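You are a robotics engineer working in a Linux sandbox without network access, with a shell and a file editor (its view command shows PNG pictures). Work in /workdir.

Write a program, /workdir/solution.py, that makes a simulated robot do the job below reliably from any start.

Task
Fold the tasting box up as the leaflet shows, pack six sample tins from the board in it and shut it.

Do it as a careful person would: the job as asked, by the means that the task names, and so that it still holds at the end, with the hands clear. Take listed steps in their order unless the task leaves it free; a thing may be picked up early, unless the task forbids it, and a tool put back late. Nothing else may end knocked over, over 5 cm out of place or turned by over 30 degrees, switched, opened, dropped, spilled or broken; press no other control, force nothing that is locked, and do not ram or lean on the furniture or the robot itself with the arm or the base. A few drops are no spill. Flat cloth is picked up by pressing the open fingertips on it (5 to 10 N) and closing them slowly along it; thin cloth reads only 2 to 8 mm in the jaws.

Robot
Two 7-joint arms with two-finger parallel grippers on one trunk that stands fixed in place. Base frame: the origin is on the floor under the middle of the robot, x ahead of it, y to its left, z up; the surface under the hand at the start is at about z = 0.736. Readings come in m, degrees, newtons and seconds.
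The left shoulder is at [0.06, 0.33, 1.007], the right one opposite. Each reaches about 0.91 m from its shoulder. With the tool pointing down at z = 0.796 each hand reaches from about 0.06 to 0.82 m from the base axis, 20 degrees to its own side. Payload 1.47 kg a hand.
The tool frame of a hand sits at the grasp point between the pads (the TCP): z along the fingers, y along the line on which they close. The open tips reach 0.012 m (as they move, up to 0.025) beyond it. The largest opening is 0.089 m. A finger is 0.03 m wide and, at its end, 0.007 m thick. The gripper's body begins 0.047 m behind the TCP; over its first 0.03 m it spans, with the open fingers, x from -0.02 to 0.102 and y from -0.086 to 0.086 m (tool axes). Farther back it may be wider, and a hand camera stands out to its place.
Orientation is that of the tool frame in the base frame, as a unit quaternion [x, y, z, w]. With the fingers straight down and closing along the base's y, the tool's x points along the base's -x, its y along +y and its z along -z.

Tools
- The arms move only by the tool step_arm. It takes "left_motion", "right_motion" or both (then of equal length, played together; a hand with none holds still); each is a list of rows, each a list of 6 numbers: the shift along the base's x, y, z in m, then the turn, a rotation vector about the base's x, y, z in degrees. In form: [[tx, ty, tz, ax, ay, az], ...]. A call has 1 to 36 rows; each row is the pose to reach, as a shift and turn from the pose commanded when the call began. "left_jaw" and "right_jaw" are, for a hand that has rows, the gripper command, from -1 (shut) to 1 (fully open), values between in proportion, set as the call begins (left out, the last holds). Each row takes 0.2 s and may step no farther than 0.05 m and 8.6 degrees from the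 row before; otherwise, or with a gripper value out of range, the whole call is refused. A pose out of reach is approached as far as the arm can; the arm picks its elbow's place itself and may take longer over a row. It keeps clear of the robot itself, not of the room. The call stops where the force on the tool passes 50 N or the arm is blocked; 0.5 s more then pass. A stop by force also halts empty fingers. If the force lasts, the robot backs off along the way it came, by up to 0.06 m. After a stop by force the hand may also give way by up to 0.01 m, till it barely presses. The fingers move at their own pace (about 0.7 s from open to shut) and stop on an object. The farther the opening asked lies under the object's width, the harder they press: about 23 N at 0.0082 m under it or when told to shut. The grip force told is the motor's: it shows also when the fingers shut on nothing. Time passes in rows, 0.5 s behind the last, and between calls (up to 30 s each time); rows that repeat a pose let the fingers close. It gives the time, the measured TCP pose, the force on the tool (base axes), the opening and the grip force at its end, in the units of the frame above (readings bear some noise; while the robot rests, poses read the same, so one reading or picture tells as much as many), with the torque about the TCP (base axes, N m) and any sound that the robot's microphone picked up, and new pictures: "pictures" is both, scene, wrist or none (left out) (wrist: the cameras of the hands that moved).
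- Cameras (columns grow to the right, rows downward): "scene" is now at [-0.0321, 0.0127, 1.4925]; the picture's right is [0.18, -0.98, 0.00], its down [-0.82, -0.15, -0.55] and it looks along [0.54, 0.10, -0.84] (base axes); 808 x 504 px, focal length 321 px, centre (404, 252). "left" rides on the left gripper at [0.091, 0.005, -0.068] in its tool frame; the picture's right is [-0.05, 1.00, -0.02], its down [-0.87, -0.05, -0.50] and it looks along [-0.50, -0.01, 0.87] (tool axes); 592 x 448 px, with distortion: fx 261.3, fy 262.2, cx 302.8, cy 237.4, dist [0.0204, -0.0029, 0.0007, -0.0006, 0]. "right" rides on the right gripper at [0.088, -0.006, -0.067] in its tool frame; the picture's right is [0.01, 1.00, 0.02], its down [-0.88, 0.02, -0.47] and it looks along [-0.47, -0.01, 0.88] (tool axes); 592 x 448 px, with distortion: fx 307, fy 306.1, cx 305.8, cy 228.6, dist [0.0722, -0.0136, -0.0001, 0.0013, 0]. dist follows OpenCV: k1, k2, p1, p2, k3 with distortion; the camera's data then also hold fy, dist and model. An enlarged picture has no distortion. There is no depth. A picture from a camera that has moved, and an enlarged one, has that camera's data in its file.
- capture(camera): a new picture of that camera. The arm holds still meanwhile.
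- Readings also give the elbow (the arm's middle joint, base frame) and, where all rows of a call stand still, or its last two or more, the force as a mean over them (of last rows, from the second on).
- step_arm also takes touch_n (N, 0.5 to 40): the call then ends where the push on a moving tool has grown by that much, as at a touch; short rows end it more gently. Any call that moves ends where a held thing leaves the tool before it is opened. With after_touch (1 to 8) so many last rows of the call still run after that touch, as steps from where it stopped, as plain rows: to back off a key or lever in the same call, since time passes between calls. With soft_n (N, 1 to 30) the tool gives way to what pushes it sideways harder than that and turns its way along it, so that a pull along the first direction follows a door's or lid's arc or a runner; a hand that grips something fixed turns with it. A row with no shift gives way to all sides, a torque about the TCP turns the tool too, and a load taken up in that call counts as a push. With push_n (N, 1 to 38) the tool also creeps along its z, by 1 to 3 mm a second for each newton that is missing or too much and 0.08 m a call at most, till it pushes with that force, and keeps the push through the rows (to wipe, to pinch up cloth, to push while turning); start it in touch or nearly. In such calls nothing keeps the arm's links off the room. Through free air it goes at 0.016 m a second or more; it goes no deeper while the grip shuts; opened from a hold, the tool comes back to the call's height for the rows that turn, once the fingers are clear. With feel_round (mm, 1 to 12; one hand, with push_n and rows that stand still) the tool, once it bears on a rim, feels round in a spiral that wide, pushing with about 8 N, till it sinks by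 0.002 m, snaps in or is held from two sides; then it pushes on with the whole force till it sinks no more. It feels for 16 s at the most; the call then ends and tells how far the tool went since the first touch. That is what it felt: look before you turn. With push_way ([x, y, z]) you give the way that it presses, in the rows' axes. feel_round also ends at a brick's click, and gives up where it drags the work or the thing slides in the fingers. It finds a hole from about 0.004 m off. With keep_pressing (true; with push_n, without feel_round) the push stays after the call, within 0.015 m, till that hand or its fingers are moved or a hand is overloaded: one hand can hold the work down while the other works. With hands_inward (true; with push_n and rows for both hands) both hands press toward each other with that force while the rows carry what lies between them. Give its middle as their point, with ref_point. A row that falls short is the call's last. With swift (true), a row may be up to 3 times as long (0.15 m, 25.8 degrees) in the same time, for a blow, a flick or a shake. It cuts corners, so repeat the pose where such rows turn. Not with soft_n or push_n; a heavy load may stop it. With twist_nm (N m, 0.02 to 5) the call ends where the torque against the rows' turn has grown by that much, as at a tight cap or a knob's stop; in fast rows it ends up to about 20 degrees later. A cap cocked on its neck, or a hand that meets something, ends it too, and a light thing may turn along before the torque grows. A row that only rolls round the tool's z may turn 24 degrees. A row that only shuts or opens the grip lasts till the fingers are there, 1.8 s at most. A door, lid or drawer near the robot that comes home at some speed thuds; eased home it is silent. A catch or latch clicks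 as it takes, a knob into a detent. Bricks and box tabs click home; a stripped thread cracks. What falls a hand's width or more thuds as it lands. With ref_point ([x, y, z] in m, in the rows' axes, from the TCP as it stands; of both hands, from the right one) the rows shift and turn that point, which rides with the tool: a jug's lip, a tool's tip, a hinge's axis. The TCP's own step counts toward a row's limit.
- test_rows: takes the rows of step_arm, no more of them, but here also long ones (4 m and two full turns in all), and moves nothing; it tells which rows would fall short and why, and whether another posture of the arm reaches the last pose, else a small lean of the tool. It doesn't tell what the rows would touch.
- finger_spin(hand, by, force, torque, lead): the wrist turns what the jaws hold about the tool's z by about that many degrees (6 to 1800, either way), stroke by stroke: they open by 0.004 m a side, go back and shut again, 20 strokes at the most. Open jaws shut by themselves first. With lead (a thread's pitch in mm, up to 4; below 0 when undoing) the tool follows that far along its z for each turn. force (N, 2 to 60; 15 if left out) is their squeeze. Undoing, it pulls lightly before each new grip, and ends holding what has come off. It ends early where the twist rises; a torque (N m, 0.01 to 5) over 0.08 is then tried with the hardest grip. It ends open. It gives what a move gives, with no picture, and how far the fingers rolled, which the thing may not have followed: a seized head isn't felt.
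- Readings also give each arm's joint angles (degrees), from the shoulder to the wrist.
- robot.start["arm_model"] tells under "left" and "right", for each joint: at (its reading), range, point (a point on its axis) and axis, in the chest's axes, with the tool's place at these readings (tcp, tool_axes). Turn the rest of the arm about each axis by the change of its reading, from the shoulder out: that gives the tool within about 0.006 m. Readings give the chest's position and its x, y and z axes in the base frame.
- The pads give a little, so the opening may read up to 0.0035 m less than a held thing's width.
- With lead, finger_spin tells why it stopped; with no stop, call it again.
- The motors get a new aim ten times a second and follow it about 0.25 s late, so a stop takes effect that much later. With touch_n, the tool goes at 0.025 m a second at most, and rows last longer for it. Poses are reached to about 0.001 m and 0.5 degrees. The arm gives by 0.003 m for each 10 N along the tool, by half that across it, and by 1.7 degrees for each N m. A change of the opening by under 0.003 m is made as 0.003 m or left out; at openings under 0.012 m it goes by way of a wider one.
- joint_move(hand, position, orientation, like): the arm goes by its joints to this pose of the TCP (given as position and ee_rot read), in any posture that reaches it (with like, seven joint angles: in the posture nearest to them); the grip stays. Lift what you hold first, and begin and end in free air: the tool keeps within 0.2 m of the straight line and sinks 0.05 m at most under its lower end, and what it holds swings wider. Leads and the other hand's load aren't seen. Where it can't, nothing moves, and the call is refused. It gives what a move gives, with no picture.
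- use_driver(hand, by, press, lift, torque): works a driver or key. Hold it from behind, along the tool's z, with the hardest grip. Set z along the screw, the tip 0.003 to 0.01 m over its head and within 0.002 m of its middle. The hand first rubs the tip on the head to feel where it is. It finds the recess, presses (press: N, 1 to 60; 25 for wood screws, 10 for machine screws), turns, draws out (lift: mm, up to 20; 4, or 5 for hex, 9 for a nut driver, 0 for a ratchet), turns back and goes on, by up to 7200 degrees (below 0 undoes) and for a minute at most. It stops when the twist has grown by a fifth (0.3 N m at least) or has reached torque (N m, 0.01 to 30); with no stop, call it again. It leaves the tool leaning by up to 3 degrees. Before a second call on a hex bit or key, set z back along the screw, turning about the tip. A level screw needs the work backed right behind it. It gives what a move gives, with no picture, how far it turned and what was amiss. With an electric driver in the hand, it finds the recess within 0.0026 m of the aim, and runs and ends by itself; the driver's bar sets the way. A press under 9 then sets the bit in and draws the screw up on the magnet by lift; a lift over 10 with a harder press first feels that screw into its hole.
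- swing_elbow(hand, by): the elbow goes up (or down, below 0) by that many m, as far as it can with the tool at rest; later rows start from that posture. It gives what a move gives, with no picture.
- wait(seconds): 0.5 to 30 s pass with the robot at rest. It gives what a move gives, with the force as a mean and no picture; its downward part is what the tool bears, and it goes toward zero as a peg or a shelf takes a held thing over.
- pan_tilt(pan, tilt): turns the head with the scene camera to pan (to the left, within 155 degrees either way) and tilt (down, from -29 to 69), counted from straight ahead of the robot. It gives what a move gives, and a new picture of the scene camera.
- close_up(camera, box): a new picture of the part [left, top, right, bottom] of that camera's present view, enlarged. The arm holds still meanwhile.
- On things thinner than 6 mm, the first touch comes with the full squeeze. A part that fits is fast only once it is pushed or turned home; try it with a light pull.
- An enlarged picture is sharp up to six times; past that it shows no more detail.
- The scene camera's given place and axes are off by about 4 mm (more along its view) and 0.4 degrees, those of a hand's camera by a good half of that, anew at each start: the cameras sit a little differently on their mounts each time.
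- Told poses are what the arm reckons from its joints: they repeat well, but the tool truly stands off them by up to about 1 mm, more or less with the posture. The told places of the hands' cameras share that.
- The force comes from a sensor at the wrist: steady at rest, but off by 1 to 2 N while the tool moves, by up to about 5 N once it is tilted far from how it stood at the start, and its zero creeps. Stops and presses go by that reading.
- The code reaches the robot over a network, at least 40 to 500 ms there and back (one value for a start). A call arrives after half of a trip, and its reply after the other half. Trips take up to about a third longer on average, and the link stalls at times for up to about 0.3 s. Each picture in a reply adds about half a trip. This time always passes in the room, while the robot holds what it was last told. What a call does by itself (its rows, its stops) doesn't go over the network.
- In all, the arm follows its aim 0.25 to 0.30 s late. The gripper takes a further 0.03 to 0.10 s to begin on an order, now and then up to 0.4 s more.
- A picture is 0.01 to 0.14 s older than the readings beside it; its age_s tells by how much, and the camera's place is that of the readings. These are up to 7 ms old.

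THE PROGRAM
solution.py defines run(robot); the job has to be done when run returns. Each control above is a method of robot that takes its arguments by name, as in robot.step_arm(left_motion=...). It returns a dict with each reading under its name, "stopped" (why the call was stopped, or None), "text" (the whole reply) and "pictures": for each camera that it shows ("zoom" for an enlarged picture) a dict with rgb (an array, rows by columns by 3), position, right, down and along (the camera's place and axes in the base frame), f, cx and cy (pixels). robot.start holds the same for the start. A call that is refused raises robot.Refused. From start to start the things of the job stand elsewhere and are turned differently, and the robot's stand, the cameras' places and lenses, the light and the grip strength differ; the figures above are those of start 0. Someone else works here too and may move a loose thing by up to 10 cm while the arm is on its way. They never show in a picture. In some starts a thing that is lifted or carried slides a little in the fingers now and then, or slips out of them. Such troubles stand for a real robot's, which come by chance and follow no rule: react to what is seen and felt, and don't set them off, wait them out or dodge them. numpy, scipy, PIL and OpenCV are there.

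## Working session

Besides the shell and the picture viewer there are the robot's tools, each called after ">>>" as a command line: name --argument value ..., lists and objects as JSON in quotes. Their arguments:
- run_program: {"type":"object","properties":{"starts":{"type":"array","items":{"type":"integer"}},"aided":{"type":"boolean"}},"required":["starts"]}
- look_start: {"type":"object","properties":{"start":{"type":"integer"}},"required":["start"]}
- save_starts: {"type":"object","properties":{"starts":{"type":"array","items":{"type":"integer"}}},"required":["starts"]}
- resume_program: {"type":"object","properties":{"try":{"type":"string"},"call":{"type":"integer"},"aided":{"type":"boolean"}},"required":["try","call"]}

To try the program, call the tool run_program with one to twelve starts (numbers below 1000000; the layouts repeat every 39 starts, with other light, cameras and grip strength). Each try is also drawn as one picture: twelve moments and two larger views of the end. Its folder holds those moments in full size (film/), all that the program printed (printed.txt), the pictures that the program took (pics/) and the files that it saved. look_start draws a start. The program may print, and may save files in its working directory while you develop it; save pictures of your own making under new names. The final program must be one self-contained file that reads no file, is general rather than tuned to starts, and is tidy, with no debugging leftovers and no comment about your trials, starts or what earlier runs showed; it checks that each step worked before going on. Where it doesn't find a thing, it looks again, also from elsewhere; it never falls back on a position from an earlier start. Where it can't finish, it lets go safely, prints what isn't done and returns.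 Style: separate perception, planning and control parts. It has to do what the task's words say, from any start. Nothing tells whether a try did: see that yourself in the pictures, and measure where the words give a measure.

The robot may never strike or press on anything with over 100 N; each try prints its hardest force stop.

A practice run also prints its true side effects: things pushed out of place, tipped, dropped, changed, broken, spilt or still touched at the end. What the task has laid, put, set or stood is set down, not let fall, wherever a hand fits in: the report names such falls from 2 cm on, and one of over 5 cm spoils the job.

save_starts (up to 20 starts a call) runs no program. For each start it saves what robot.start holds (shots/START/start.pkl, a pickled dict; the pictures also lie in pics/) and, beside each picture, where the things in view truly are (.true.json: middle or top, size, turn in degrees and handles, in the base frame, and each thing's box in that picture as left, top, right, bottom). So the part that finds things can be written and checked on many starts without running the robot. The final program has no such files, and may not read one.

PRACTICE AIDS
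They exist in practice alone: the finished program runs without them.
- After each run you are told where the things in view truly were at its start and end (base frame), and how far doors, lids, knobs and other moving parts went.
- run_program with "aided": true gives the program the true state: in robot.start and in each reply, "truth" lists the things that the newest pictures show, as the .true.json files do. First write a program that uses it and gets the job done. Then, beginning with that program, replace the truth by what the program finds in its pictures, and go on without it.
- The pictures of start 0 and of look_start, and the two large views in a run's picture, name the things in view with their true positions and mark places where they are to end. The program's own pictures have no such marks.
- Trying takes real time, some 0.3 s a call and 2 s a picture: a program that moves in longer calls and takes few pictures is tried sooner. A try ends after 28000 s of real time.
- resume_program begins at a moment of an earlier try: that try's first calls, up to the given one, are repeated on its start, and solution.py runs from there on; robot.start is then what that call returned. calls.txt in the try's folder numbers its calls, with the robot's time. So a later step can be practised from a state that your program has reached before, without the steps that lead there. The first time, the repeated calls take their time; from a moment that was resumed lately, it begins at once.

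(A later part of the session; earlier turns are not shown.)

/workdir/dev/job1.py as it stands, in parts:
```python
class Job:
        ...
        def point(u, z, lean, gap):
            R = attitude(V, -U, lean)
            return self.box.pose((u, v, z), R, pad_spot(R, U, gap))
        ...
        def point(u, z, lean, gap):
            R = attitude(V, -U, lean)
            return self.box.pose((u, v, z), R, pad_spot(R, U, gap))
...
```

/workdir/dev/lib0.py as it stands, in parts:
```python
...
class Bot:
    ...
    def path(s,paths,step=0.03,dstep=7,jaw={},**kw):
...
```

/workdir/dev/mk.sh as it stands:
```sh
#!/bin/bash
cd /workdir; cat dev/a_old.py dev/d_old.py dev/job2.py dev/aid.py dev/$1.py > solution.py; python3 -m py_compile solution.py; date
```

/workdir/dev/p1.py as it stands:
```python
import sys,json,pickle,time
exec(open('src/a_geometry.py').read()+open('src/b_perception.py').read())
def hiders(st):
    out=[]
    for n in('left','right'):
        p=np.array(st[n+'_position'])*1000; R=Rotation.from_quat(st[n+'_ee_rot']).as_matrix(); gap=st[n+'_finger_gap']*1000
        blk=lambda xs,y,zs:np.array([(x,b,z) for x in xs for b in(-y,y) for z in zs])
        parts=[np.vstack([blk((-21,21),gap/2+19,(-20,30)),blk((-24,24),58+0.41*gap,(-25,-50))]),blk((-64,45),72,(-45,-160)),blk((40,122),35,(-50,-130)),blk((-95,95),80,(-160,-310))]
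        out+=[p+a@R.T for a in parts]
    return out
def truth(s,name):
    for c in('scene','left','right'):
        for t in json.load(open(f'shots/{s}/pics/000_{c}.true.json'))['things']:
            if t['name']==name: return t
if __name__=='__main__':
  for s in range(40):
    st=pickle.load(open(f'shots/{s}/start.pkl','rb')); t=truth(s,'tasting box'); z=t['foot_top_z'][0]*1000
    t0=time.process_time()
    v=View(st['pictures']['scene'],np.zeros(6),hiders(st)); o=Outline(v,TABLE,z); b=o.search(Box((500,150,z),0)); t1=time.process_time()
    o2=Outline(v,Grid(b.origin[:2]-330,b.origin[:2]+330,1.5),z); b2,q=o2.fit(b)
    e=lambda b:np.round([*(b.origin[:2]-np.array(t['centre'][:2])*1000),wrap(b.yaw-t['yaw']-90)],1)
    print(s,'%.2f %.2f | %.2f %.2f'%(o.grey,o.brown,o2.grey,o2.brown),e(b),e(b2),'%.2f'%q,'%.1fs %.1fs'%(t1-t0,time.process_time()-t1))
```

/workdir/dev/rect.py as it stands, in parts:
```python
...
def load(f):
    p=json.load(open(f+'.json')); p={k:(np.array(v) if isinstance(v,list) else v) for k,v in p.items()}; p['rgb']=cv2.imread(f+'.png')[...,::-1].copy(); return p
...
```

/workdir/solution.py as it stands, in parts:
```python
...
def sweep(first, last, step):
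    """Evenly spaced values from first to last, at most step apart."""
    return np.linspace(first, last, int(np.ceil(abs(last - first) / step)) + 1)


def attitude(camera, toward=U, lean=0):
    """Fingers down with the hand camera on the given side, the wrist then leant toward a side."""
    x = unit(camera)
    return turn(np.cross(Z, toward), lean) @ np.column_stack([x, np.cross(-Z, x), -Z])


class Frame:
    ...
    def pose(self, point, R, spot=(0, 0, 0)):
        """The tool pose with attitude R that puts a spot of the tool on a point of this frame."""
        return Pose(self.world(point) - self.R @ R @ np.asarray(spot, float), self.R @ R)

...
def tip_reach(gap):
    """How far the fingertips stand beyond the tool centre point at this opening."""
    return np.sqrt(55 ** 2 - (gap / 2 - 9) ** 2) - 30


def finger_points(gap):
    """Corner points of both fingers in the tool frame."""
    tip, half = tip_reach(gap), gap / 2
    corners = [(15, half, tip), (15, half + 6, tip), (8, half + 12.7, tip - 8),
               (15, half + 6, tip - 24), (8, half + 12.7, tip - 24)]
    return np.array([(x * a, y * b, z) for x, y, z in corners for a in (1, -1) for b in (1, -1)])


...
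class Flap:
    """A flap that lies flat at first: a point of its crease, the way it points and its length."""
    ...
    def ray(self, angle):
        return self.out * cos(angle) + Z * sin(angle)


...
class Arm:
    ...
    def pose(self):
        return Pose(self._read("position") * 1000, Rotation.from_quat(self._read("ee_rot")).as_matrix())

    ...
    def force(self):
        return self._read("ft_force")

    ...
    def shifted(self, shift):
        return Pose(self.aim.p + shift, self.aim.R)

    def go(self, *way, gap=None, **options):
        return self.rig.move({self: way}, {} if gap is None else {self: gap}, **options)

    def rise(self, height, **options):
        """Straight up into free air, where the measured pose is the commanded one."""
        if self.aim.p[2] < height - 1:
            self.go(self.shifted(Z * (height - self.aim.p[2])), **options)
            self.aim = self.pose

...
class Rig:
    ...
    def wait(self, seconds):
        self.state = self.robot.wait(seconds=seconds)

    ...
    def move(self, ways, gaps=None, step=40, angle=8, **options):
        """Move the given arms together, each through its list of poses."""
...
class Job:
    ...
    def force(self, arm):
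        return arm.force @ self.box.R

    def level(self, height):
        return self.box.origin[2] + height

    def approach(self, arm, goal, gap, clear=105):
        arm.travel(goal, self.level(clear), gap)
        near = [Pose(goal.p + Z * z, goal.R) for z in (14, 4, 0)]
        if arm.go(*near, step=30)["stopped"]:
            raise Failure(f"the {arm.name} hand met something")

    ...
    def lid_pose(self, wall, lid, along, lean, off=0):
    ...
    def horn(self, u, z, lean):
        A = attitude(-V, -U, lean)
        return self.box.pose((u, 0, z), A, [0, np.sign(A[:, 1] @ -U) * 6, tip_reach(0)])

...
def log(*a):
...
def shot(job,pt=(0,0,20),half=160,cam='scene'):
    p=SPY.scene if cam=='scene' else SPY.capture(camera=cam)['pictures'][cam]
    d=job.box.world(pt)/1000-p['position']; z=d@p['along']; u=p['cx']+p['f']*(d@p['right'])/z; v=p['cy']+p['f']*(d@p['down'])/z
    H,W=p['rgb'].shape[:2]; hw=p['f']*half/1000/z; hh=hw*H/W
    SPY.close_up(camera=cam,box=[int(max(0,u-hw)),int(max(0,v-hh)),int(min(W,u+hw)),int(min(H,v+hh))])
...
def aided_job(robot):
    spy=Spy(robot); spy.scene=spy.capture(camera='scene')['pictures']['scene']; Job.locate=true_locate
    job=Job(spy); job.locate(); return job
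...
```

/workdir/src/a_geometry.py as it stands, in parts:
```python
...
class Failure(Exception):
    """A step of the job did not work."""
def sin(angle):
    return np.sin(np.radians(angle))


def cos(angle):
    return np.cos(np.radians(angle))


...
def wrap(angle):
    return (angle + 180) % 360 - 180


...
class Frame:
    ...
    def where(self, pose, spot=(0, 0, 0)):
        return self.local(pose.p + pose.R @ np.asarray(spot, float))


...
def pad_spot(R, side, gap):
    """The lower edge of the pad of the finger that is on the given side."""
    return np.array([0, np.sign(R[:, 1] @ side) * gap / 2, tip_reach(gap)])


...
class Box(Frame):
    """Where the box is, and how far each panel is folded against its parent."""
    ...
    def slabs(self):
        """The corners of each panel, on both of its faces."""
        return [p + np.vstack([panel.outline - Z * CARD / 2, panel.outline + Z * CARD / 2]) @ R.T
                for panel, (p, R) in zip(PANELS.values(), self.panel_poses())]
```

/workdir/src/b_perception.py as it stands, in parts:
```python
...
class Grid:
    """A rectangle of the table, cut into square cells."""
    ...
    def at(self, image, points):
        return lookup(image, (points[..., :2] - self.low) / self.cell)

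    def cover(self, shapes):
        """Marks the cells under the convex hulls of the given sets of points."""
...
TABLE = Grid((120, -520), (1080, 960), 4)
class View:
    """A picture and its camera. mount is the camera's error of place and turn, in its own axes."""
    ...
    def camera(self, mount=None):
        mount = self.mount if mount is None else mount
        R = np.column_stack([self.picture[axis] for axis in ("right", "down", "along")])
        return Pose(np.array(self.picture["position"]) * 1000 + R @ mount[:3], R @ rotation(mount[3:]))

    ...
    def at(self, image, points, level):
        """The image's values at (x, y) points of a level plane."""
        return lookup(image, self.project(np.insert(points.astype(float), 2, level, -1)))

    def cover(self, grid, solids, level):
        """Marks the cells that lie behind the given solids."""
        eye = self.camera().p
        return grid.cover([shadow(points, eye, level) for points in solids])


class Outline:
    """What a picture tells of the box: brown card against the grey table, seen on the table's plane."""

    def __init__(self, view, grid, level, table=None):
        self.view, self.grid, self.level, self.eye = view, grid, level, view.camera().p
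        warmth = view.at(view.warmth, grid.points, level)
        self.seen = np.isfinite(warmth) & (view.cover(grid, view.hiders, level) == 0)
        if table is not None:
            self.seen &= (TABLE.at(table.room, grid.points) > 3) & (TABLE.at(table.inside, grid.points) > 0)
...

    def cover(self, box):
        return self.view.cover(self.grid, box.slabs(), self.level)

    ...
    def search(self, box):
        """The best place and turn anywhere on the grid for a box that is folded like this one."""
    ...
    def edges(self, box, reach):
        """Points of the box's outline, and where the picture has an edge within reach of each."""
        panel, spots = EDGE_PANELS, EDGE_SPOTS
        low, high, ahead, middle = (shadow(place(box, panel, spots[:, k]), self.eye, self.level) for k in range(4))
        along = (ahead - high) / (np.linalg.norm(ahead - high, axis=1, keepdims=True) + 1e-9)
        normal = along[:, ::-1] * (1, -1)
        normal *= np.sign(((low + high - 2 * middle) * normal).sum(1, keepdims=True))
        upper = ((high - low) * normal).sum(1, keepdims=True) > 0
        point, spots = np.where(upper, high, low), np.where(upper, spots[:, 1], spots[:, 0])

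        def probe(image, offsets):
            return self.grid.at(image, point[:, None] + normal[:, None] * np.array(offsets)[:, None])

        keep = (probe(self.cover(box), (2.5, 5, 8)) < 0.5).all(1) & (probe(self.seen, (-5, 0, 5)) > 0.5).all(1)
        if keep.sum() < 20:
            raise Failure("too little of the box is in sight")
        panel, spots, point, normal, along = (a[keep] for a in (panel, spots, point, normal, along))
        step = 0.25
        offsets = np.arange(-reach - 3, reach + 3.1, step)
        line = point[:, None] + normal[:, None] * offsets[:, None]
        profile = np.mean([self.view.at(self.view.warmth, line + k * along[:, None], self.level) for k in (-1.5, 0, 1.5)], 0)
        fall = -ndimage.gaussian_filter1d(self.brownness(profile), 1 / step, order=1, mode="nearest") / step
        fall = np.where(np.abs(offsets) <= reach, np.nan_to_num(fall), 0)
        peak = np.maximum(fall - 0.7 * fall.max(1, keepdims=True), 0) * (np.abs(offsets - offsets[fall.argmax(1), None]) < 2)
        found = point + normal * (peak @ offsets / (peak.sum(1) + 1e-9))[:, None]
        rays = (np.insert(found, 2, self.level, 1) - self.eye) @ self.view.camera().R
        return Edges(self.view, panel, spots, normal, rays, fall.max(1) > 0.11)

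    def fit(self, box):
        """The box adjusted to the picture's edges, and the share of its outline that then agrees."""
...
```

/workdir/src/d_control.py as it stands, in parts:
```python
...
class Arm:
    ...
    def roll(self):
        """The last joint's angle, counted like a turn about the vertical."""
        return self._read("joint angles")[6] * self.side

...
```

View /workdir/view/a.png

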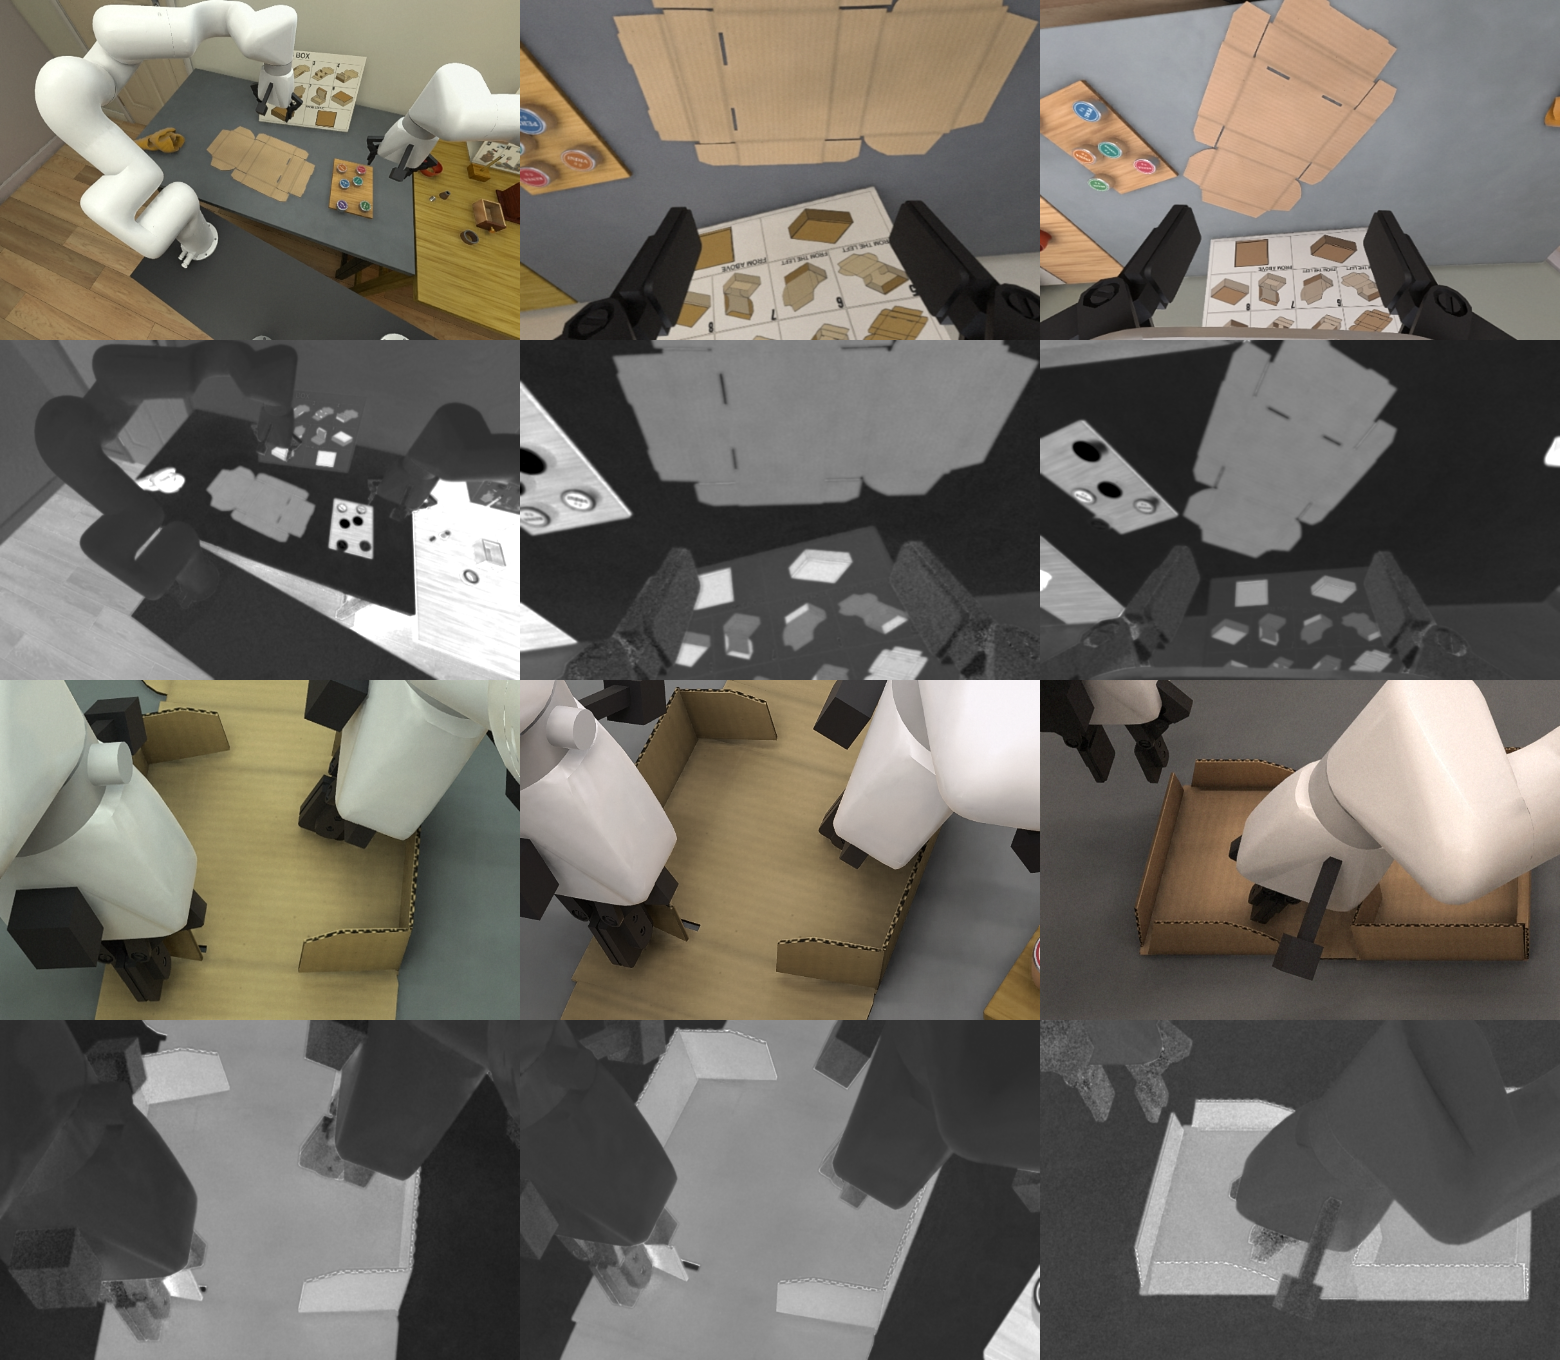

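```bash
cd /workdir && python3 - <<'E'
s=open('src/b_perception.py').read()
a=s.index('class Outline:'); b=s.index('    def cover(self, box):')
s=s[:a]+'''class Table:
    """A map of the table top, which is known by its even grey."""

    def __init__(self, view, level):
        self.view, self.level, self.clear = view, level, None
        warmth, light = (view.at(image, TABLE.points, level) for image in (view.warmth, view.light))
        slope = sum(ndimage.gaussian_gradient_magnitude(image, 0.8) for image in (warmth, light))
        labels, count = ndimage.label(ndimage.binary_opening(slope < 0.035, iterations=2))
        x, y = np.moveaxis(TABLE.points, -1, 0)
        middle = (labels > 0) & (np.abs(x - 560) < 180) & (np.abs(y - 250) < 450)
        middle &= warmth < np.percentile(warmth[middle], 15) + 0.1
        index = np.arange(count + 1)
        colours = np.transpose([ndimage.mean(np.nan_to_num(image), labels, index) for image in (warmth, light)])
        self.grey, self.light = colours[np.bincount(labels[middle]).argmax()]
        alike = (np.abs(colours - (self.grey, self.light)) < (0.08, 0.28)).all(1) & (index > 0)
        self.bare = ndimage.binary_dilation(alike[labels], iterations=2)
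        self.top = TABLE.cover([TABLE.points[self.bare]]) > 0
        self.inside = signed_distance(self.top)

    def mark_obstacles(self, box):
        """Everything on the table but the box is to be kept clear of."""
        own = ndimage.binary_dilation(self.view.cover(TABLE, box.slabs(), self.level), iterations=3)
        self.clear = signed_distance(~ndimage.binary_opening(self.top & ~self.bare & ~own, iterations=4))


def signed_distance(mask):
    return (ndimage.distance_transform_edt(mask) - ndimage.distance_transform_edt(~mask)) * TABLE.cell


class Outline:
    """What a picture tells of the box: brown card against the grey table, seen on the table's plane."""

    CONTRAST = 0.5

    def __init__(self, view, grid, level, table):
        self.view, self.grid, self.level, self.eye = view, grid, level, view.camera().p
        warmth = view.at(view.warmth, grid.points, level)
        self.seen = np.isfinite(warmth) & (view.cover(grid, view.hiders, level) == 0)
        self.seen &= TABLE.at(table.inside, grid.points) > 0
        if table.clear is not None:
            self.seen &= TABLE.at(table.clear, grid.points) > 3
        if self.seen.sum() < 500:
            raise Failure("the box is out of sight")
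        warmth -= np.percentile(warmth[self.seen], 20)
        card = np.interp(warmth / self.CONTRAST, [0.25, 0.65, 1.7, 2.1], [-1, 1, 1, 0])
        self.card = np.where(self.seen, card, 0).astype(np.float32)

'''+s[b:]
a=s.index('        step = 0.25'); b=s.index('        found = point +')
s=s[:a]+'''        blur = max(0.8, 1.3 * np.linalg.norm(box.origin - self.eye) / self.view.picture["f"])
        offsets = np.arange(-reach - 3 * blur, reach + 3 * blur, blur / 4)
        line = point[:, None] + normal[:, None] * offsets[:, None]
        profile = np.mean([self.view.at(self.view.warmth, line + k * along[:, None], self.level) for k in (-1.5, 0, 1.5)], 0)
        fall = -ndimage.gaussian_filter1d(profile / self.CONTRAST, 4, order=1, mode="nearest") * 4
        fall = np.where(np.abs(offsets) <= reach + blur, np.nan_to_num(fall), 0)
        near = np.abs(offsets - offsets[fall.argmax(1), None]) < 2 * blur
        peak = np.maximum(fall - 0.7 * fall.max(1, keepdims=True), 0) * near
'''+s[b:]
s=s.replace('fall.max(1) > 0.11','fall.max(1) > 0.1')
open('src/b_perception.py','w').write(s)
p=open('dev/p1.py').read()
p=p[:p.index("if __name__")]+'''if __name__=='__main__':
  ims=[]; out={}
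  for s in range(40):
    st=pickle.load(open(f'shots/{s}/start.pkl','rb')); t=truth(s,'tasting box'); z=t['foot_top_z'][0]*1000
    v=View(st['pictures']['scene'],np.zeros(6),hiders(st)); T=Table(v,z); o=Outline(v,TABLE,z,T); b=o.search(Box((500,150,z),0))
    o2=Outline(v,Grid(b.origin[:2]-330,b.origin[:2]+330,1.5),z,T); b2,q=o2.fit(b); T.mark_obstacles(b2)
    e=lambda b:np.round([*(b.origin[:2]-np.array(t['centre'][:2])*1000),wrap(b.yaw-t['yaw']-90)],1)
    print(s,e(b2),'%.2f'%q,end=' | ')
    im=np.stack([np.nan_to_num(v.at(v.picture['rgb'][...,k],TABLE.points,z)) for k in (2,1,0)],-1)
    im[T.clear<0,2]+=90; im[~T.top,0]+=90; im[o.cover(b2)>0,1]+=40
    im=np.clip(im,0,255).astype(np.uint8).transpose(1,0,2)[::-1,::-1]; im=cv2.resize(im,None,fx=0.7,fy=0.7,interpolation=cv2.INTER_AREA)
    cv2.putText(im,str(s),(3,14),0,0.5,(0,255,255),2); ims.append(cv2.copyMakeBorder(im,0,2,0,2,0))
  ims+=[ims[0]*0]*2
  cv2.imwrite('view/a.png',np.vstack([np.hstack(ims[i:i+7]) for i in range(0,42,7)]))
'''
open('dev/p1.py','w').write(p)
E
python3 dev/p1.py
```

```text
0 [-12.5   1.2  -0.5] 0.98 | 1 [ 5.9 11.3 -0.3] 0.79 | 2 [ 5.2 -5.  -0.3] 0.98 | 3 [-3.8  2.3 -0.1] 0.98 | 4 [ 7.2 -2.2  0.4] 0.89 | 5 [ 5.  -2.1 -0.4] 0.95 | 6 [-10.5   1.4   0.5] 0.95 | 7 [ 3.5 -0.8 -0.4] 0.95 | 8 [-4.2 -0.5 -0.9] 0.95 | 9 [-0.6  6.8 -0.3] 0.91 | 10 [-8.2  1.9 -0.4] 0.89 | 11 [1.9 4.6 0.3] 0.95 | 12 [-5.8 -8.2 -0.4] 0.75 | 13 [-0.4 -0.6 -0.2] 0.92 | 14 [-4.   7.4  0.2] 0.97 | 15 [ 2.1 -4.   0.2] 0.95 | 16 [ 2.5 -2.2 -0.3] 0.95 | 17 [-3.7 -4.5 -0.2] 0.92 | 18 [-1.8 -9.7 -0.2] 0.97 | 19 [-10.7  -1.7   0.4] 1.00 | 20 [-3.4  1.  -0. ] 0.97 | 21 [ 0.3 -7.2 -0.3] 0.93 | 22 [ 6.   5.4 -0.4] 0.93 | 23 [-1.8 -5.3 -0. ] 0.96 | 24 [3.5 3.5 0.4] 0.88 | 25 [0.3 7.5 0.6] 0.96 | 26 [-3.6 -4.  -0. ] 0.97 | 27 [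 1.4 -0.4  0.3] 1.00 | 28 [-9.6  4.  -0.2] 0.96 | 29 [  5.8 -11.7  -0.1] 1.00 | 30 [ 8.3  0.8 -0.3] 0.57 | 31 [-9.3 -2.5  0.3] 0.91 | 32 [-6.4 -5.2  0.9] 0.82 | 33 [ 5.1 -0.9  0.6] 0.67 | 34 [-4.8  4.5  0.2] 0.88 | 35 [-0.6 -0.9 -0.6] 0.98 | 36 [-7.3  0.7  0.2] 0.99 | 37 [-3.4 -9.5 -0.5] 0.95 | 38 [-4.4 -1.4  0.1] 0.73 | 39 [-2.1 -0.5 -0. ] 0.96 | 
```

View /workdir/view/a.png

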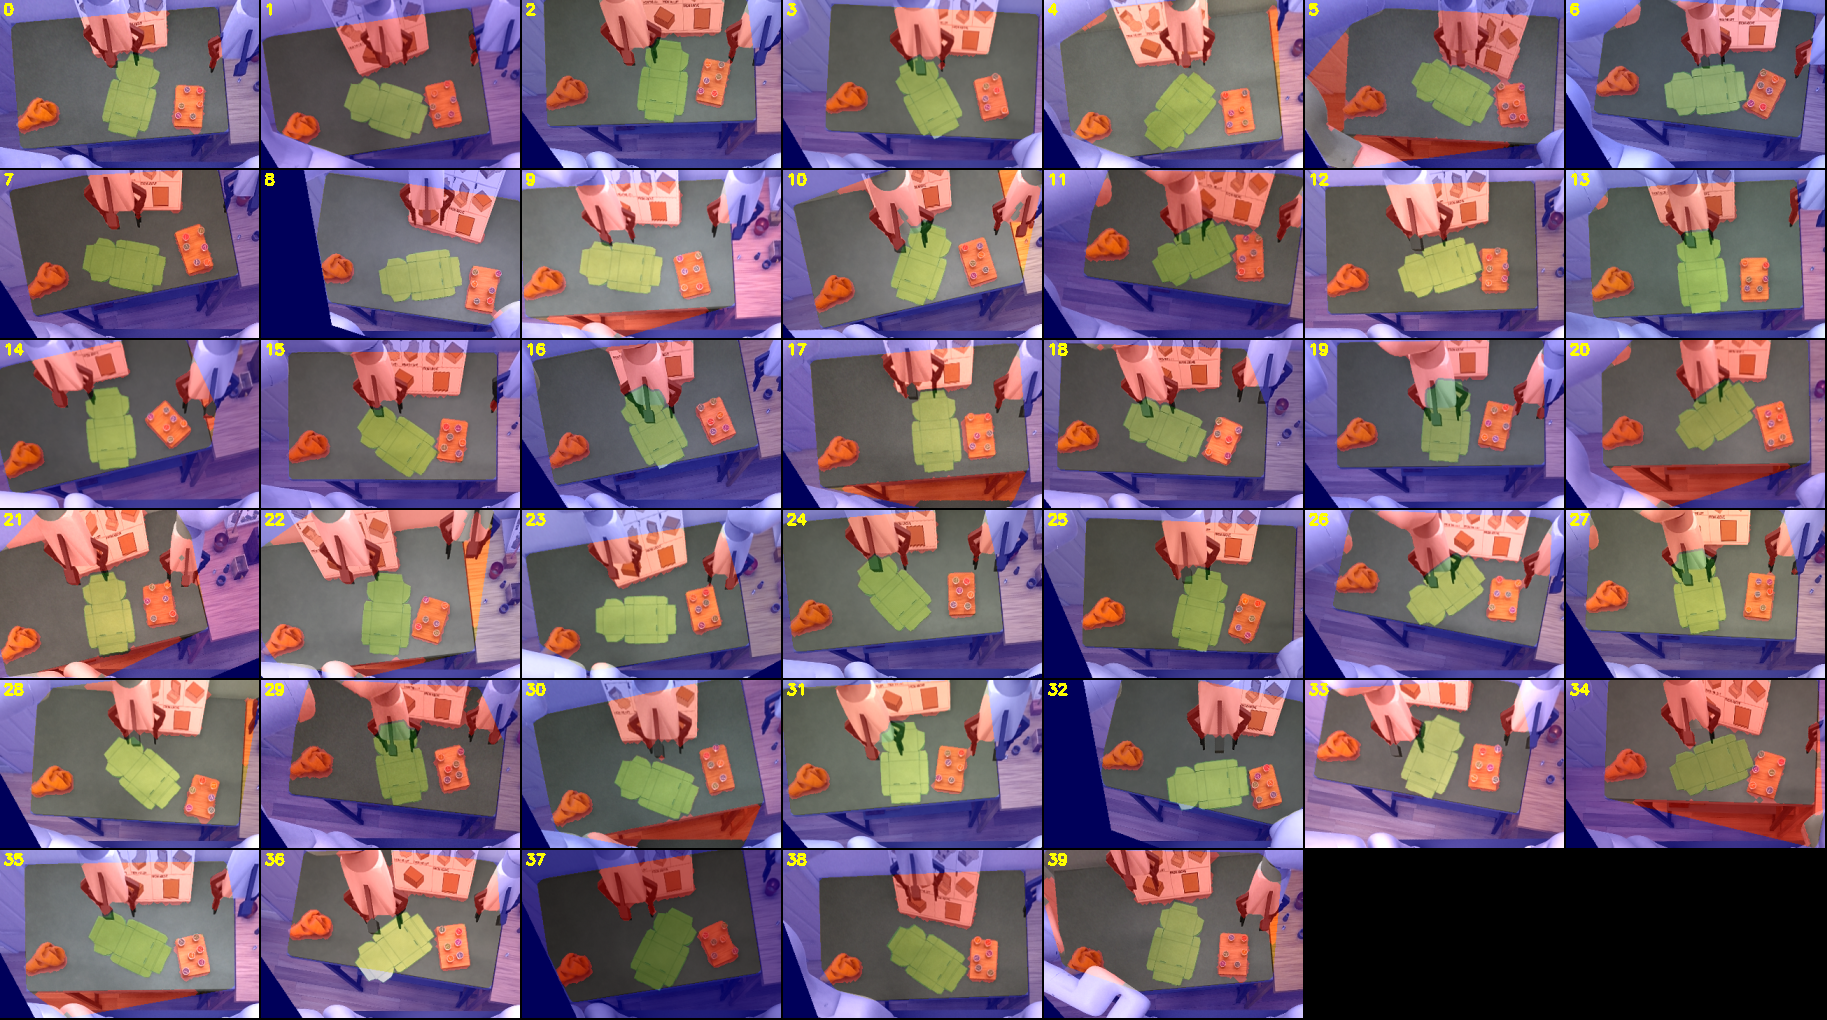

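```bash
cd /workdir && python3 - <<'E'
s=open('src/b_perception.py').read()
s=s.replace(".all(1) & (index > 0)",".all(1) & np.isin(index, labels[middle])")
open('src/b_perception.py','w').write(s)
E
cat > src/c_planning.py <<'E'
# ======================================================================================
# Planning
# ======================================================================================

SHOULDERS = {1: np.array([60, 330, 1007.0]), -1: np.array([60, -330, 1007.0])}
WRIST_REACH = 700
WRIST_NEAREST_X = 235

Needs = namedtuple("Needs", "left_wrist right_wrist clear supported")


def ring(*corners):
    """Closely spaced points round a polygon."""
    corners = np.array(corners, float)
    return np.vstack([np.linspace(a, b, int(np.linalg.norm(b - a) / 25) + 1, endpoint=False)
                      for a, b in zip(corners, np.roll(corners, -1, 0))])


def mirrored(*half):
    return [*half, *[(u, -v) for u, v in reversed(half)]]


BLANK_RIM = ring(*mirrored((-172, 82), (-124, 134), (224, 122), (286, 66)))
TRAY_RIM = ring(*mirrored((-71, 88), (123, 88), (150, 122), (224, 122), (286, 66)))

TRAY_WORK = Needs(left_wrist=mirrored((12, 198), (215, 120)),
                  right_wrist=[(-52, 10), *mirrored((-150, 120), (-230, 120))],
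                  clear=np.vstack([BLANK_RIM, ring((-197, -20), (-197, 50)), ring((-40, -180), (110, -180))]),
                  supported=[(12, 145), (-185, 35), (200, 60)])
LID_WORK = Needs(left_wrist=mirrored((197, 185), (350, 25)),
                 right_wrist=mirrored((31, 40)),
                 clear=np.vstack([TRAY_RIM, ring((-95, -45), (-95, 25)), ring((150, -170), (300, -170))]),
                 supported=[(197, 132), (-60, 75), (300, 25)])


def spread(poses, points):
    """Points of the box frame for each of many (x, y, yaw) poses of the box."""
    places = (poses[:, :2] @ (1, 1j))[:, None] + np.exp(1j * np.radians(poses[:, 2:])) * (np.asarray(points) @ (1, 1j))
    return np.stack([places.real, places.imag], -1)


def reach_margin(wrists, side):
    spare = WRIST_REACH - np.linalg.norm(wrists - SHOULDERS[side][:2], axis=-1)
    return np.minimum(spare, wrists[..., 0] - WRIST_NEAREST_X)


def margins(poses, needs, table):
    """For each pose of the box, the least room to spare while the work is done there."""
    return np.nan_to_num(np.hstack([reach_margin(spread(poses, needs.left_wrist), 1),
                                    reach_margin(spread(poses, needs.right_wrist), -1),
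                                    TABLE.at(table.clear, spread(poses, needs.clear)),
                                    TABLE.at(table.inside, spread(poses, needs.supported))]), nan=-999).min(1)


E
cat > dev/p3.py <<'E'
import sys; sys.path.insert(0,'dev')
from p1 import *
import p1
exec(open('src/c_planning.py').read())
def world(s):
    st=pickle.load(open(f'shots/{s}/start.pkl','rb')); t=truth(s,'tasting box'); z=t['foot_top_z'][0]*1000
    v=View(st['pictures']['scene'],np.zeros(6),hiders(st)); T=Table(v,z); o=Outline(v,TABLE,z,T); b=o.search(Box((500,150,z),0))
    b,q=Outline(v,Grid(b.origin[:2]-330,b.origin[:2]+330,1.5),z,T).fit(b); T.mark_obstacles(b)
    ob=(T.clear<0)&(v.cover(TABLE,v.hiders,z)==0); x,y=np.moveaxis(TABLE.points,-1,0)
    lf=ndimage.binary_opening(ob&(x>600)&(y>-250)&(y<650)&(v.at(v.warmth,TABLE.points,z)<T.grey+0.3)&(v.at(v.light,TABLE.points,z)>T.light+0.2),iterations=2)
    if lf.any(): ob|=TABLE.cover([TABLE.points[lf]])>0
    T.clear=signed_distance(~ob); return T,b
if __name__=='__main__':
  P=np.mgrid[380:640:8,0:420:8,40:111:5].reshape(3,-1).T.astype(float)
  for s in range(39):
    T,b=world(s); r=[]
    for n in (TRAY_WORK,LID_WORK):
        m=margins(P,n,T); r.append(m)
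    r.append(np.minimum(*r)); out=''
    for m in r:
        i=(np.minimum(m,25)-0.1*abs(P[:,2]-85)-0.01*np.linalg.norm(P[:,:2]-(480,130),axis=1)).argmax(); out+=' | %3d %3d %3d m=%3d'%(*P[i],m[i])
    print('%2d'%s,out)
E
python3 dev/p3.py
```

```text
 0  | 492 192  85 m= 25 | 476 128  85 m= 32 | 444 184  70 m= 16
 1  | 452 224  85 m= 20 | 428 168  85 m= 25 | 436 200  90 m=  1
 2  | 524 216  65 m= 25 | 508 104  85 m= 25 | 500 160  65 m=  0
 3  | 476 128  85 m= 28 | 476 128  85 m= 32 | 476 128  85 m= 28
 4  | 460 168  85 m= 27 | 476 136  85 m= 25 | 452 160  85 m= 20
 5  | 476 128  85 m= 44 | 476 128  85 m= 32 | 476 128  85 m= 32
 6  | 524 216  65 m= 25 | 516  96  85 m= 26 | 500 144  70 m=  7
 7  | 516 184  80 m= 24 | 492 120  85 m= 26 | 508 128  75 m= 12
 8  | 476 112  85 m= 29 | 476 112  85 m= 29 | 476 112  85 m= 29
 9  | 444 288  75 m= 20 | 412 192  80 m= 25 | 412 240  70 m=-14
10  | 476 144  85 m= 30 | 476 128  85 m= 32 | 468 144  85 m= 24
11  | 532  96 100 m=  7 | 580   8 100 m= 23 | 532 120  85 m= -4
12  | 484 184  85 m= 25 | 476 128  85 m= 32 | 452 168  75 m= 21
13  | 508 184  85 m= 26 | 476 128  85 m= 32 | 452 176  70 m= 17
14  | 476 280  75 m= 12 | 476 168  60 m= 12 | 460 216  75 m=-20
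15  | 500 184  85 m= 25 | 476 128  85 m= 32 | 452 168  75 m= 21
16  | 516 192  80 m= 26 | 492 120  85 m= 26 | 508 128  75 m= 11
17  | 476 152  85 m= 26 | 476 128  85 m= 32 | 460 152  85 m= 25
18  | 468 256  65 m= 25 | 428 184  75 m= 24 | 444 216  70 m=-12
19  | 524 216  80 m= 24 | 492 120  85 m= 25 | 484 160  60 m=  5
20  | 516 192  65 m= 25 | 500 112  85 m= 25 | 524 104  95 m= 11
21  | 524 104 100 m=  5 | 388 224  75 m= 11 | 396 272  75 m=-29
22  | 436 304  75 m= 12 | 380 224  65 m= 24 | 404 264  70 m=-24
23  | 452 216  75 m= 22 | 428 144  85 m= 25 | 436 200  80 m=  4
24  | 492 232  80 m= 26 | 476 136  85 m= 25 | 468 192  60 m= -1
25  | 476 128  85 m= 34 | 476 128  85 m= 32 | 476 128  85 m= 32
26  | 540 136  95 m=  4 | 572  40  95 m= 16 | 532 128  80 m= -6
27  | 524 224  70 m= 25 | 508 104  85 m= 26 | 500 144  70 m=  7
28  | 476 128  85 m= 44 | 476 128  85 m= 32 | 476 128  85 m= 32
29  | 524 216  65 m= 25 | 516  96  85 m= 26 | 500 144  70 m=  7
30  | 476 136  85 m= 31 | 476 128  85 m= 32 | 476 136  85 m= 26
31  | 492 288  70 m= -1 | 460 200  60 m= -3 | 452 240  70 m=-36
32  | 516  88 100 m= 22 | 540  24  90 m= 26 | 508  96  80 m=  5
33  | 540 224  60 m=  8 | 492 144  65 m= 11 | 500 192  50 m=-19
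34  | 524 200  60 m= 20 | 524  88  85 m= 25 | 524 128  80 m=  0
35  | 460 168  85 m= 26 | 476 128  85 m= 32 | 452 168  70 m= 23
36  | 516 168  55 m= 20 | 500 112  75 m= 26 | 516 144  70 m= -2
37  | 468 136  85 m= 25 | 476 128  85 m= 32 | 468 136  85 m= 25
38  | 460 128  85 m= 26 | 476 128  85 m= 32 | 460 128  85 m= 26
```

```bash
cd /workdir; grep -n "def run" -A14 runs/035_start17/solution.py; cat > dev/t4.py <<'E'
def tuck_pose(j,lid,tuck,lean=45):
    R,spot=attitude(-V,-U,lean),np.array([0,0,tip_reach(0)]); fingers=(finger_points(0)-spot)@R.T
    f=Flap('b',69,0,U,48.3); T=f.crease+48.3*Z+127.7*f.ray(90+lid); n=f.ray(180+lid+tuck)
    d=min(30,T[2]-64)
    return j.box.pose(T+d*f.ray(90+lid+tuck)-fingers[(fingers@n).argmax()]*(1,0,1)-1.5*n,R,spot)
def run(robot):
    j=aided_job(robot); L,R=j.left,j.right
    R.go(R.aim, gap=30); j.locate()
    j.approach(R, j.horn(-68, 52, 50), 0)
    R.go(j.horn(-68, 44, 50), step=4); log('horn', j.force(R))
    lid=lambda a:j.lid_pose(90, a, 62 + a / 5, np.interp(a, [15, 70], [45, 30]))
    L.go(*[j.lid_pose(a, np.interp(a, [50, 90], [0, 8]), 105, 45) for a in sweep(45, 90, 7)])
    L.go(j.lid_pose(90, 12, 65, 45), step=15); log('slid', j.force(L))
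    L.go(*[lid(a) for a in sweep(15,58,6)]); log(58,j.force(L))
    R.go(j.horn(-70,56,50),j.horn(-105,60,50),j.horn(-100,112,45),tuck_pose(j,58,45),step=15); log('round',j.force(L))
    shot(j,(0,0,50),150)
    R.go(*[tuck_pose(j,58,a) for a in sweep(55,112,10)]); log('bent',j.force(L),j.force(R))
    plan=[(61,112),(64,112),(67,112),(70,112),(72,111),(74,110),(76,107),(77,104)]
    j.rig.move({L:[lid(a) for a,b in plan],R:[tuck_pose(j,a,b) for a,b in plan]}); log('in',j.force(L),j.force(R))
    shot(j,(0,0,50),150)
    R.go(j.horn(-75,58,45),j.horn(-110,62,45),step=10); log('off')
    for a in (82,87,90,93,96):
        L.go(lid(a),step=4); log(a,j.force(L))
    j.rig.wait(4); log('dwell')
    L.go(L.shifted(30 * Z), step=3); log('eased')
    L.rise(j.level(190)); log('free')
    j.rig.wait(10); log('later'); shot(j, (0, 0, 40), 150)
E
dev/mk.sh t4
```

```text
439:def run(robot):
440-    j=aided_job(robot); L,R=j.left,j.right
441-    log()
442-    A=attitude(V); spot=np.array([0,0,tip_reach(0)])
443-    R.travel(j.box.pose((0,-200,150),attitude(-V)),j.z0+130)
444-    L.travel(j.box.pose((-20,10,110),attitude(U)),j.z0+110,gap=89)
445-    SPY.close_up(camera='left',box=[0,0,592,448])
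446-    j.approach(L,j.box.pose((-62,10,55),A,spot),0,clear=100)
447-    for z in (52,49,46,43):
448-        L.go(j.box.pose((-62,10,z),A,spot),step=2); log(z,j.force(L),j.box.where(L.pose,spot))
449-    j.rig.wait(3); log('dwell'); print(j.rig.state['text'], list(j.rig.state))
450-    L.travel(j.box.pose((-20,10,110),attitude(U)),j.z0+110,gap=89); log('free')
451-    SPY.close_up(camera='left',box=[0,0,592,448])
452-    j.rig.wait(5); log('later')
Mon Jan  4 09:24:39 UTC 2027
```

>>> resume_program --try "042_start17" --call 148 --aided true

```text
start 17: the program ran to its end; ended at 340 s after 25 calls; force stops 0; side effects: taster flap is still touched; picture: runs/044_start17/film.png
truly, at the start (base frame, m): tasting box middle [0.501, 0.084, 0.74], turned -85.0 degrees; sample tin middle [0.51, -0.141, 0.759], turned -31.0 degrees; tasting box inside top [0.503, 0.084, 0.741], turned -85.0 degrees; sample tin middle [0.615, -0.201, 0.759], turned 136.0 degrees; sample tin middle [0.614, -0.107, 0.759], turned -89.0 degrees; sample tin middle [0.449, -0.199, 0.759], turned 122.0 degrees; sample tin middle [0.524, -0.21, 0.759], turned -144.0 degrees; sample tin middle [0.454, -0.116, 0.759], turned 71.0 degrees; tasting box front wall middle [0.408, 0.075, 0.74], turned to -0.0 degrees (shut 90.0, open 0.0); board middle [0.527, -0.163, 0.744], turned -84.0 degrees; tasting box wall top middle [0.381, 0.073, 0.74], turned to -0.0 degrees (shut 90.0, open 0.0); tasting box left front ear middle [0.397, 0.185, 0.74], turned to -0.0 degrees (shut 90.0, open 0.0); tasting box left side middle [0.492, 0.194, 0.74], turned to 0.0 degrees (shut 90.0, open 0.0); tasting box inner wall middle [0.354, 0.071, 0.74], turned to 0.0 degrees (shut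 90.0, open 0.0); tasting box back wall middle [0.594, 0.092, 0.74], turned to -0.0 degrees (shut 90.0, open 0.0); tasting box right front ear middle [0.416, -0.035, 0.74], turned to -0.0 degrees (shut 90.0, open 0.0)
truly, at the end (base frame, m): tasting box middle [0.487, 0.08, 0.74], turned -1.0 degrees; sample tin middle [0.51, -0.141, 0.759], turned -31.0 degrees; tasting box inside top [0.487, 0.082, 0.742], turned -1.0 degrees; sample tin middle [0.449, -0.199, 0.759], turned 122.0 degrees; sample tin middle [0.524, -0.21, 0.759], turned -144.0 degrees; sample tin middle [0.454, -0.116, 0.759], turned 71.0 degrees; tasting box lid flap middle [0.487, 0.082, 0.899], turned to 30.8 degrees (shut 90.0, open 0.0); tasting box wall top middle [0.486, 0.014, 0.788], turned to 87.4 degrees (shut 90.0, open 0.0); tasting box front wall middle [0.486, 0.011, 0.764], turned to 89.4 degrees (shut 90.0, open 0.0); tasting box inner wall middle [0.486, 0.018, 0.765], turned to 91.8 degrees (shut 90.0, open 0.0); tasting box left front ear middle [0.429, 0.015, 0.764], turned to 89.6 degrees (shut 90.0, open 0.0); tasting box lid middle [0.488, 0.134, 0.837], turned to 58.3 degrees (shut 90.0, open 0.0); tasting box left lid wing middle [0.407, 0.119, 0.83], turned to 94.7 degrees (shut 90.0, open 0.0); tasting box right lid wing middle [0.568, 0.116, 0.83], turned to 95.3 degrees (shut 90.0, open 0.0); board middle [0.527, -0.163, 0.744], turned -84.0 degrees; tasting box left side middle [0.401, 0.081, 0.764], turned to 90.0 degrees (shut 90.0, open 0.0)
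truly, parts that move: tasting box front wall turns from 90 (shut) to 0 (open) degrees: -0 at the start, -0 to 90.4 on the way, 89.4 at the end; tasting box wall top turns from 90 (shut) to 0 (open) degrees: -0 at the start, -0 to 88.6 on the way, 87.4 at the end; tasting box left front ear turns from 90 (shut) to 0 (open) degrees: -0 at the start, -0 to 89.6 on the way, 89.6 at the end; tasting box left side turns from 90 (shut) to 0 (open) degrees: 0 at the start, 0 to 91.6 on the way, 90 at the end; tasting box inner wall turns from 90 (shut) to 0 (open) degrees: 0 at the start, 0 to 91.9 on the way, 91.8 at the end; tasting box back wall turns from 90 (shut) to 0 (open) degrees: -0 at the start, -0.1 to 90.6 on the way, 90.6 at the end; tasting box right front ear turns from 90 (shut) to 0 (open) degrees: -0 at the start, -0 to -0 on the way, -0 at the end; tasting box lid flap turns from 90 (shut) to 0 (open) degrees: 41.9 at the start, 1.1 to 140.1 on the way, 30.8 at the end
300 horn [-1.2  3.3 10.5]  top=87 fw=90 lid flap=70 Lw=95 Rw=95 Ls=90 bw=43 Lbe=86 Rs=90 box(0.486, 0.084, -1.0, 0)
304 slid [1.  0.8 0.5]  lid=11 bw=90 Rbe=90
307 58 [0.3 0.6 1. ]  lid=58 Lbe=90
309 round [-0.7  0.4  1.1]  box(0.487, 0.083, -1.0, 0)
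312 bent [0.8 0.9 0.6] [-0.9 -1.1  0.1]  lid flap=88 lid=62 in=92 Lfe=90 box(0.488, 0.095, -1.0, 0)
314 in [ 5.3  4.  15.9] [ 0.3 -0.3 -0.4]  fw=89 lid flap=86 lid=72 box(0.49, 0.093, -1.0, 0)
316 off  lid flap=84
317 82 [0.1 0.2 2.4]  lid flap=57 lid=82 box(0.488, 0.091, -1.0, 0)
318 87 [1.1 1.4 5.8]  lid flap=38 lid=85
319 90 [1.3 1.9 8.6]  lid flap=29 lid=86 box(0.489, 0.09, -1.0, 0)
320 93 [ 2.6  3.6 12.2]  lid flap=5 lid=88
321 96 [ 4.3  7.3 20.3]  lid flap=3
325 dwell  lid flap=1
328 eased  lid flap=25 lid=78 box(0.488, 0.084, -1.0, 0)
329 free  lid flap=29 lid=58 box(0.487, 0.08, -1.0, 0)
340 later  lid flap=31
```

```bash
cd /workdir && python3 - <<'E'
s=open('dev/t4.py').read()
a=s.index("    L.go(*[lid(a) for a in sweep(15,58,6)])")
b=s.index("    R.go(j.horn(-70,56,50)")
s=s[:a]+'''    L.go(*[lid(a) for a in sweep(15,54,6)]); log(54,j.force(L))
    def lid(a,off=0):
        lean=np.interp(a,[58,90],[40,25]); A=attitude(-V,U,lean); u=70.5+off-70*cos(lean)
        return j.box.pose((u,0,49.8+((69-u)*cos(a)+1.5)/sin(a)),A,pad_spot(A,-U,70))
    L.go(L.aim,L.aim,L.aim,lid(52,6),lid(58,4),lid(58),gap=70,step=12); log(58,j.force(L),L.gap)
'''+s[b:]
open('dev/t4.py','w').write(s)
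E
dev/mk.sh t4
```

```text
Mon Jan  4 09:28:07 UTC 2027
```

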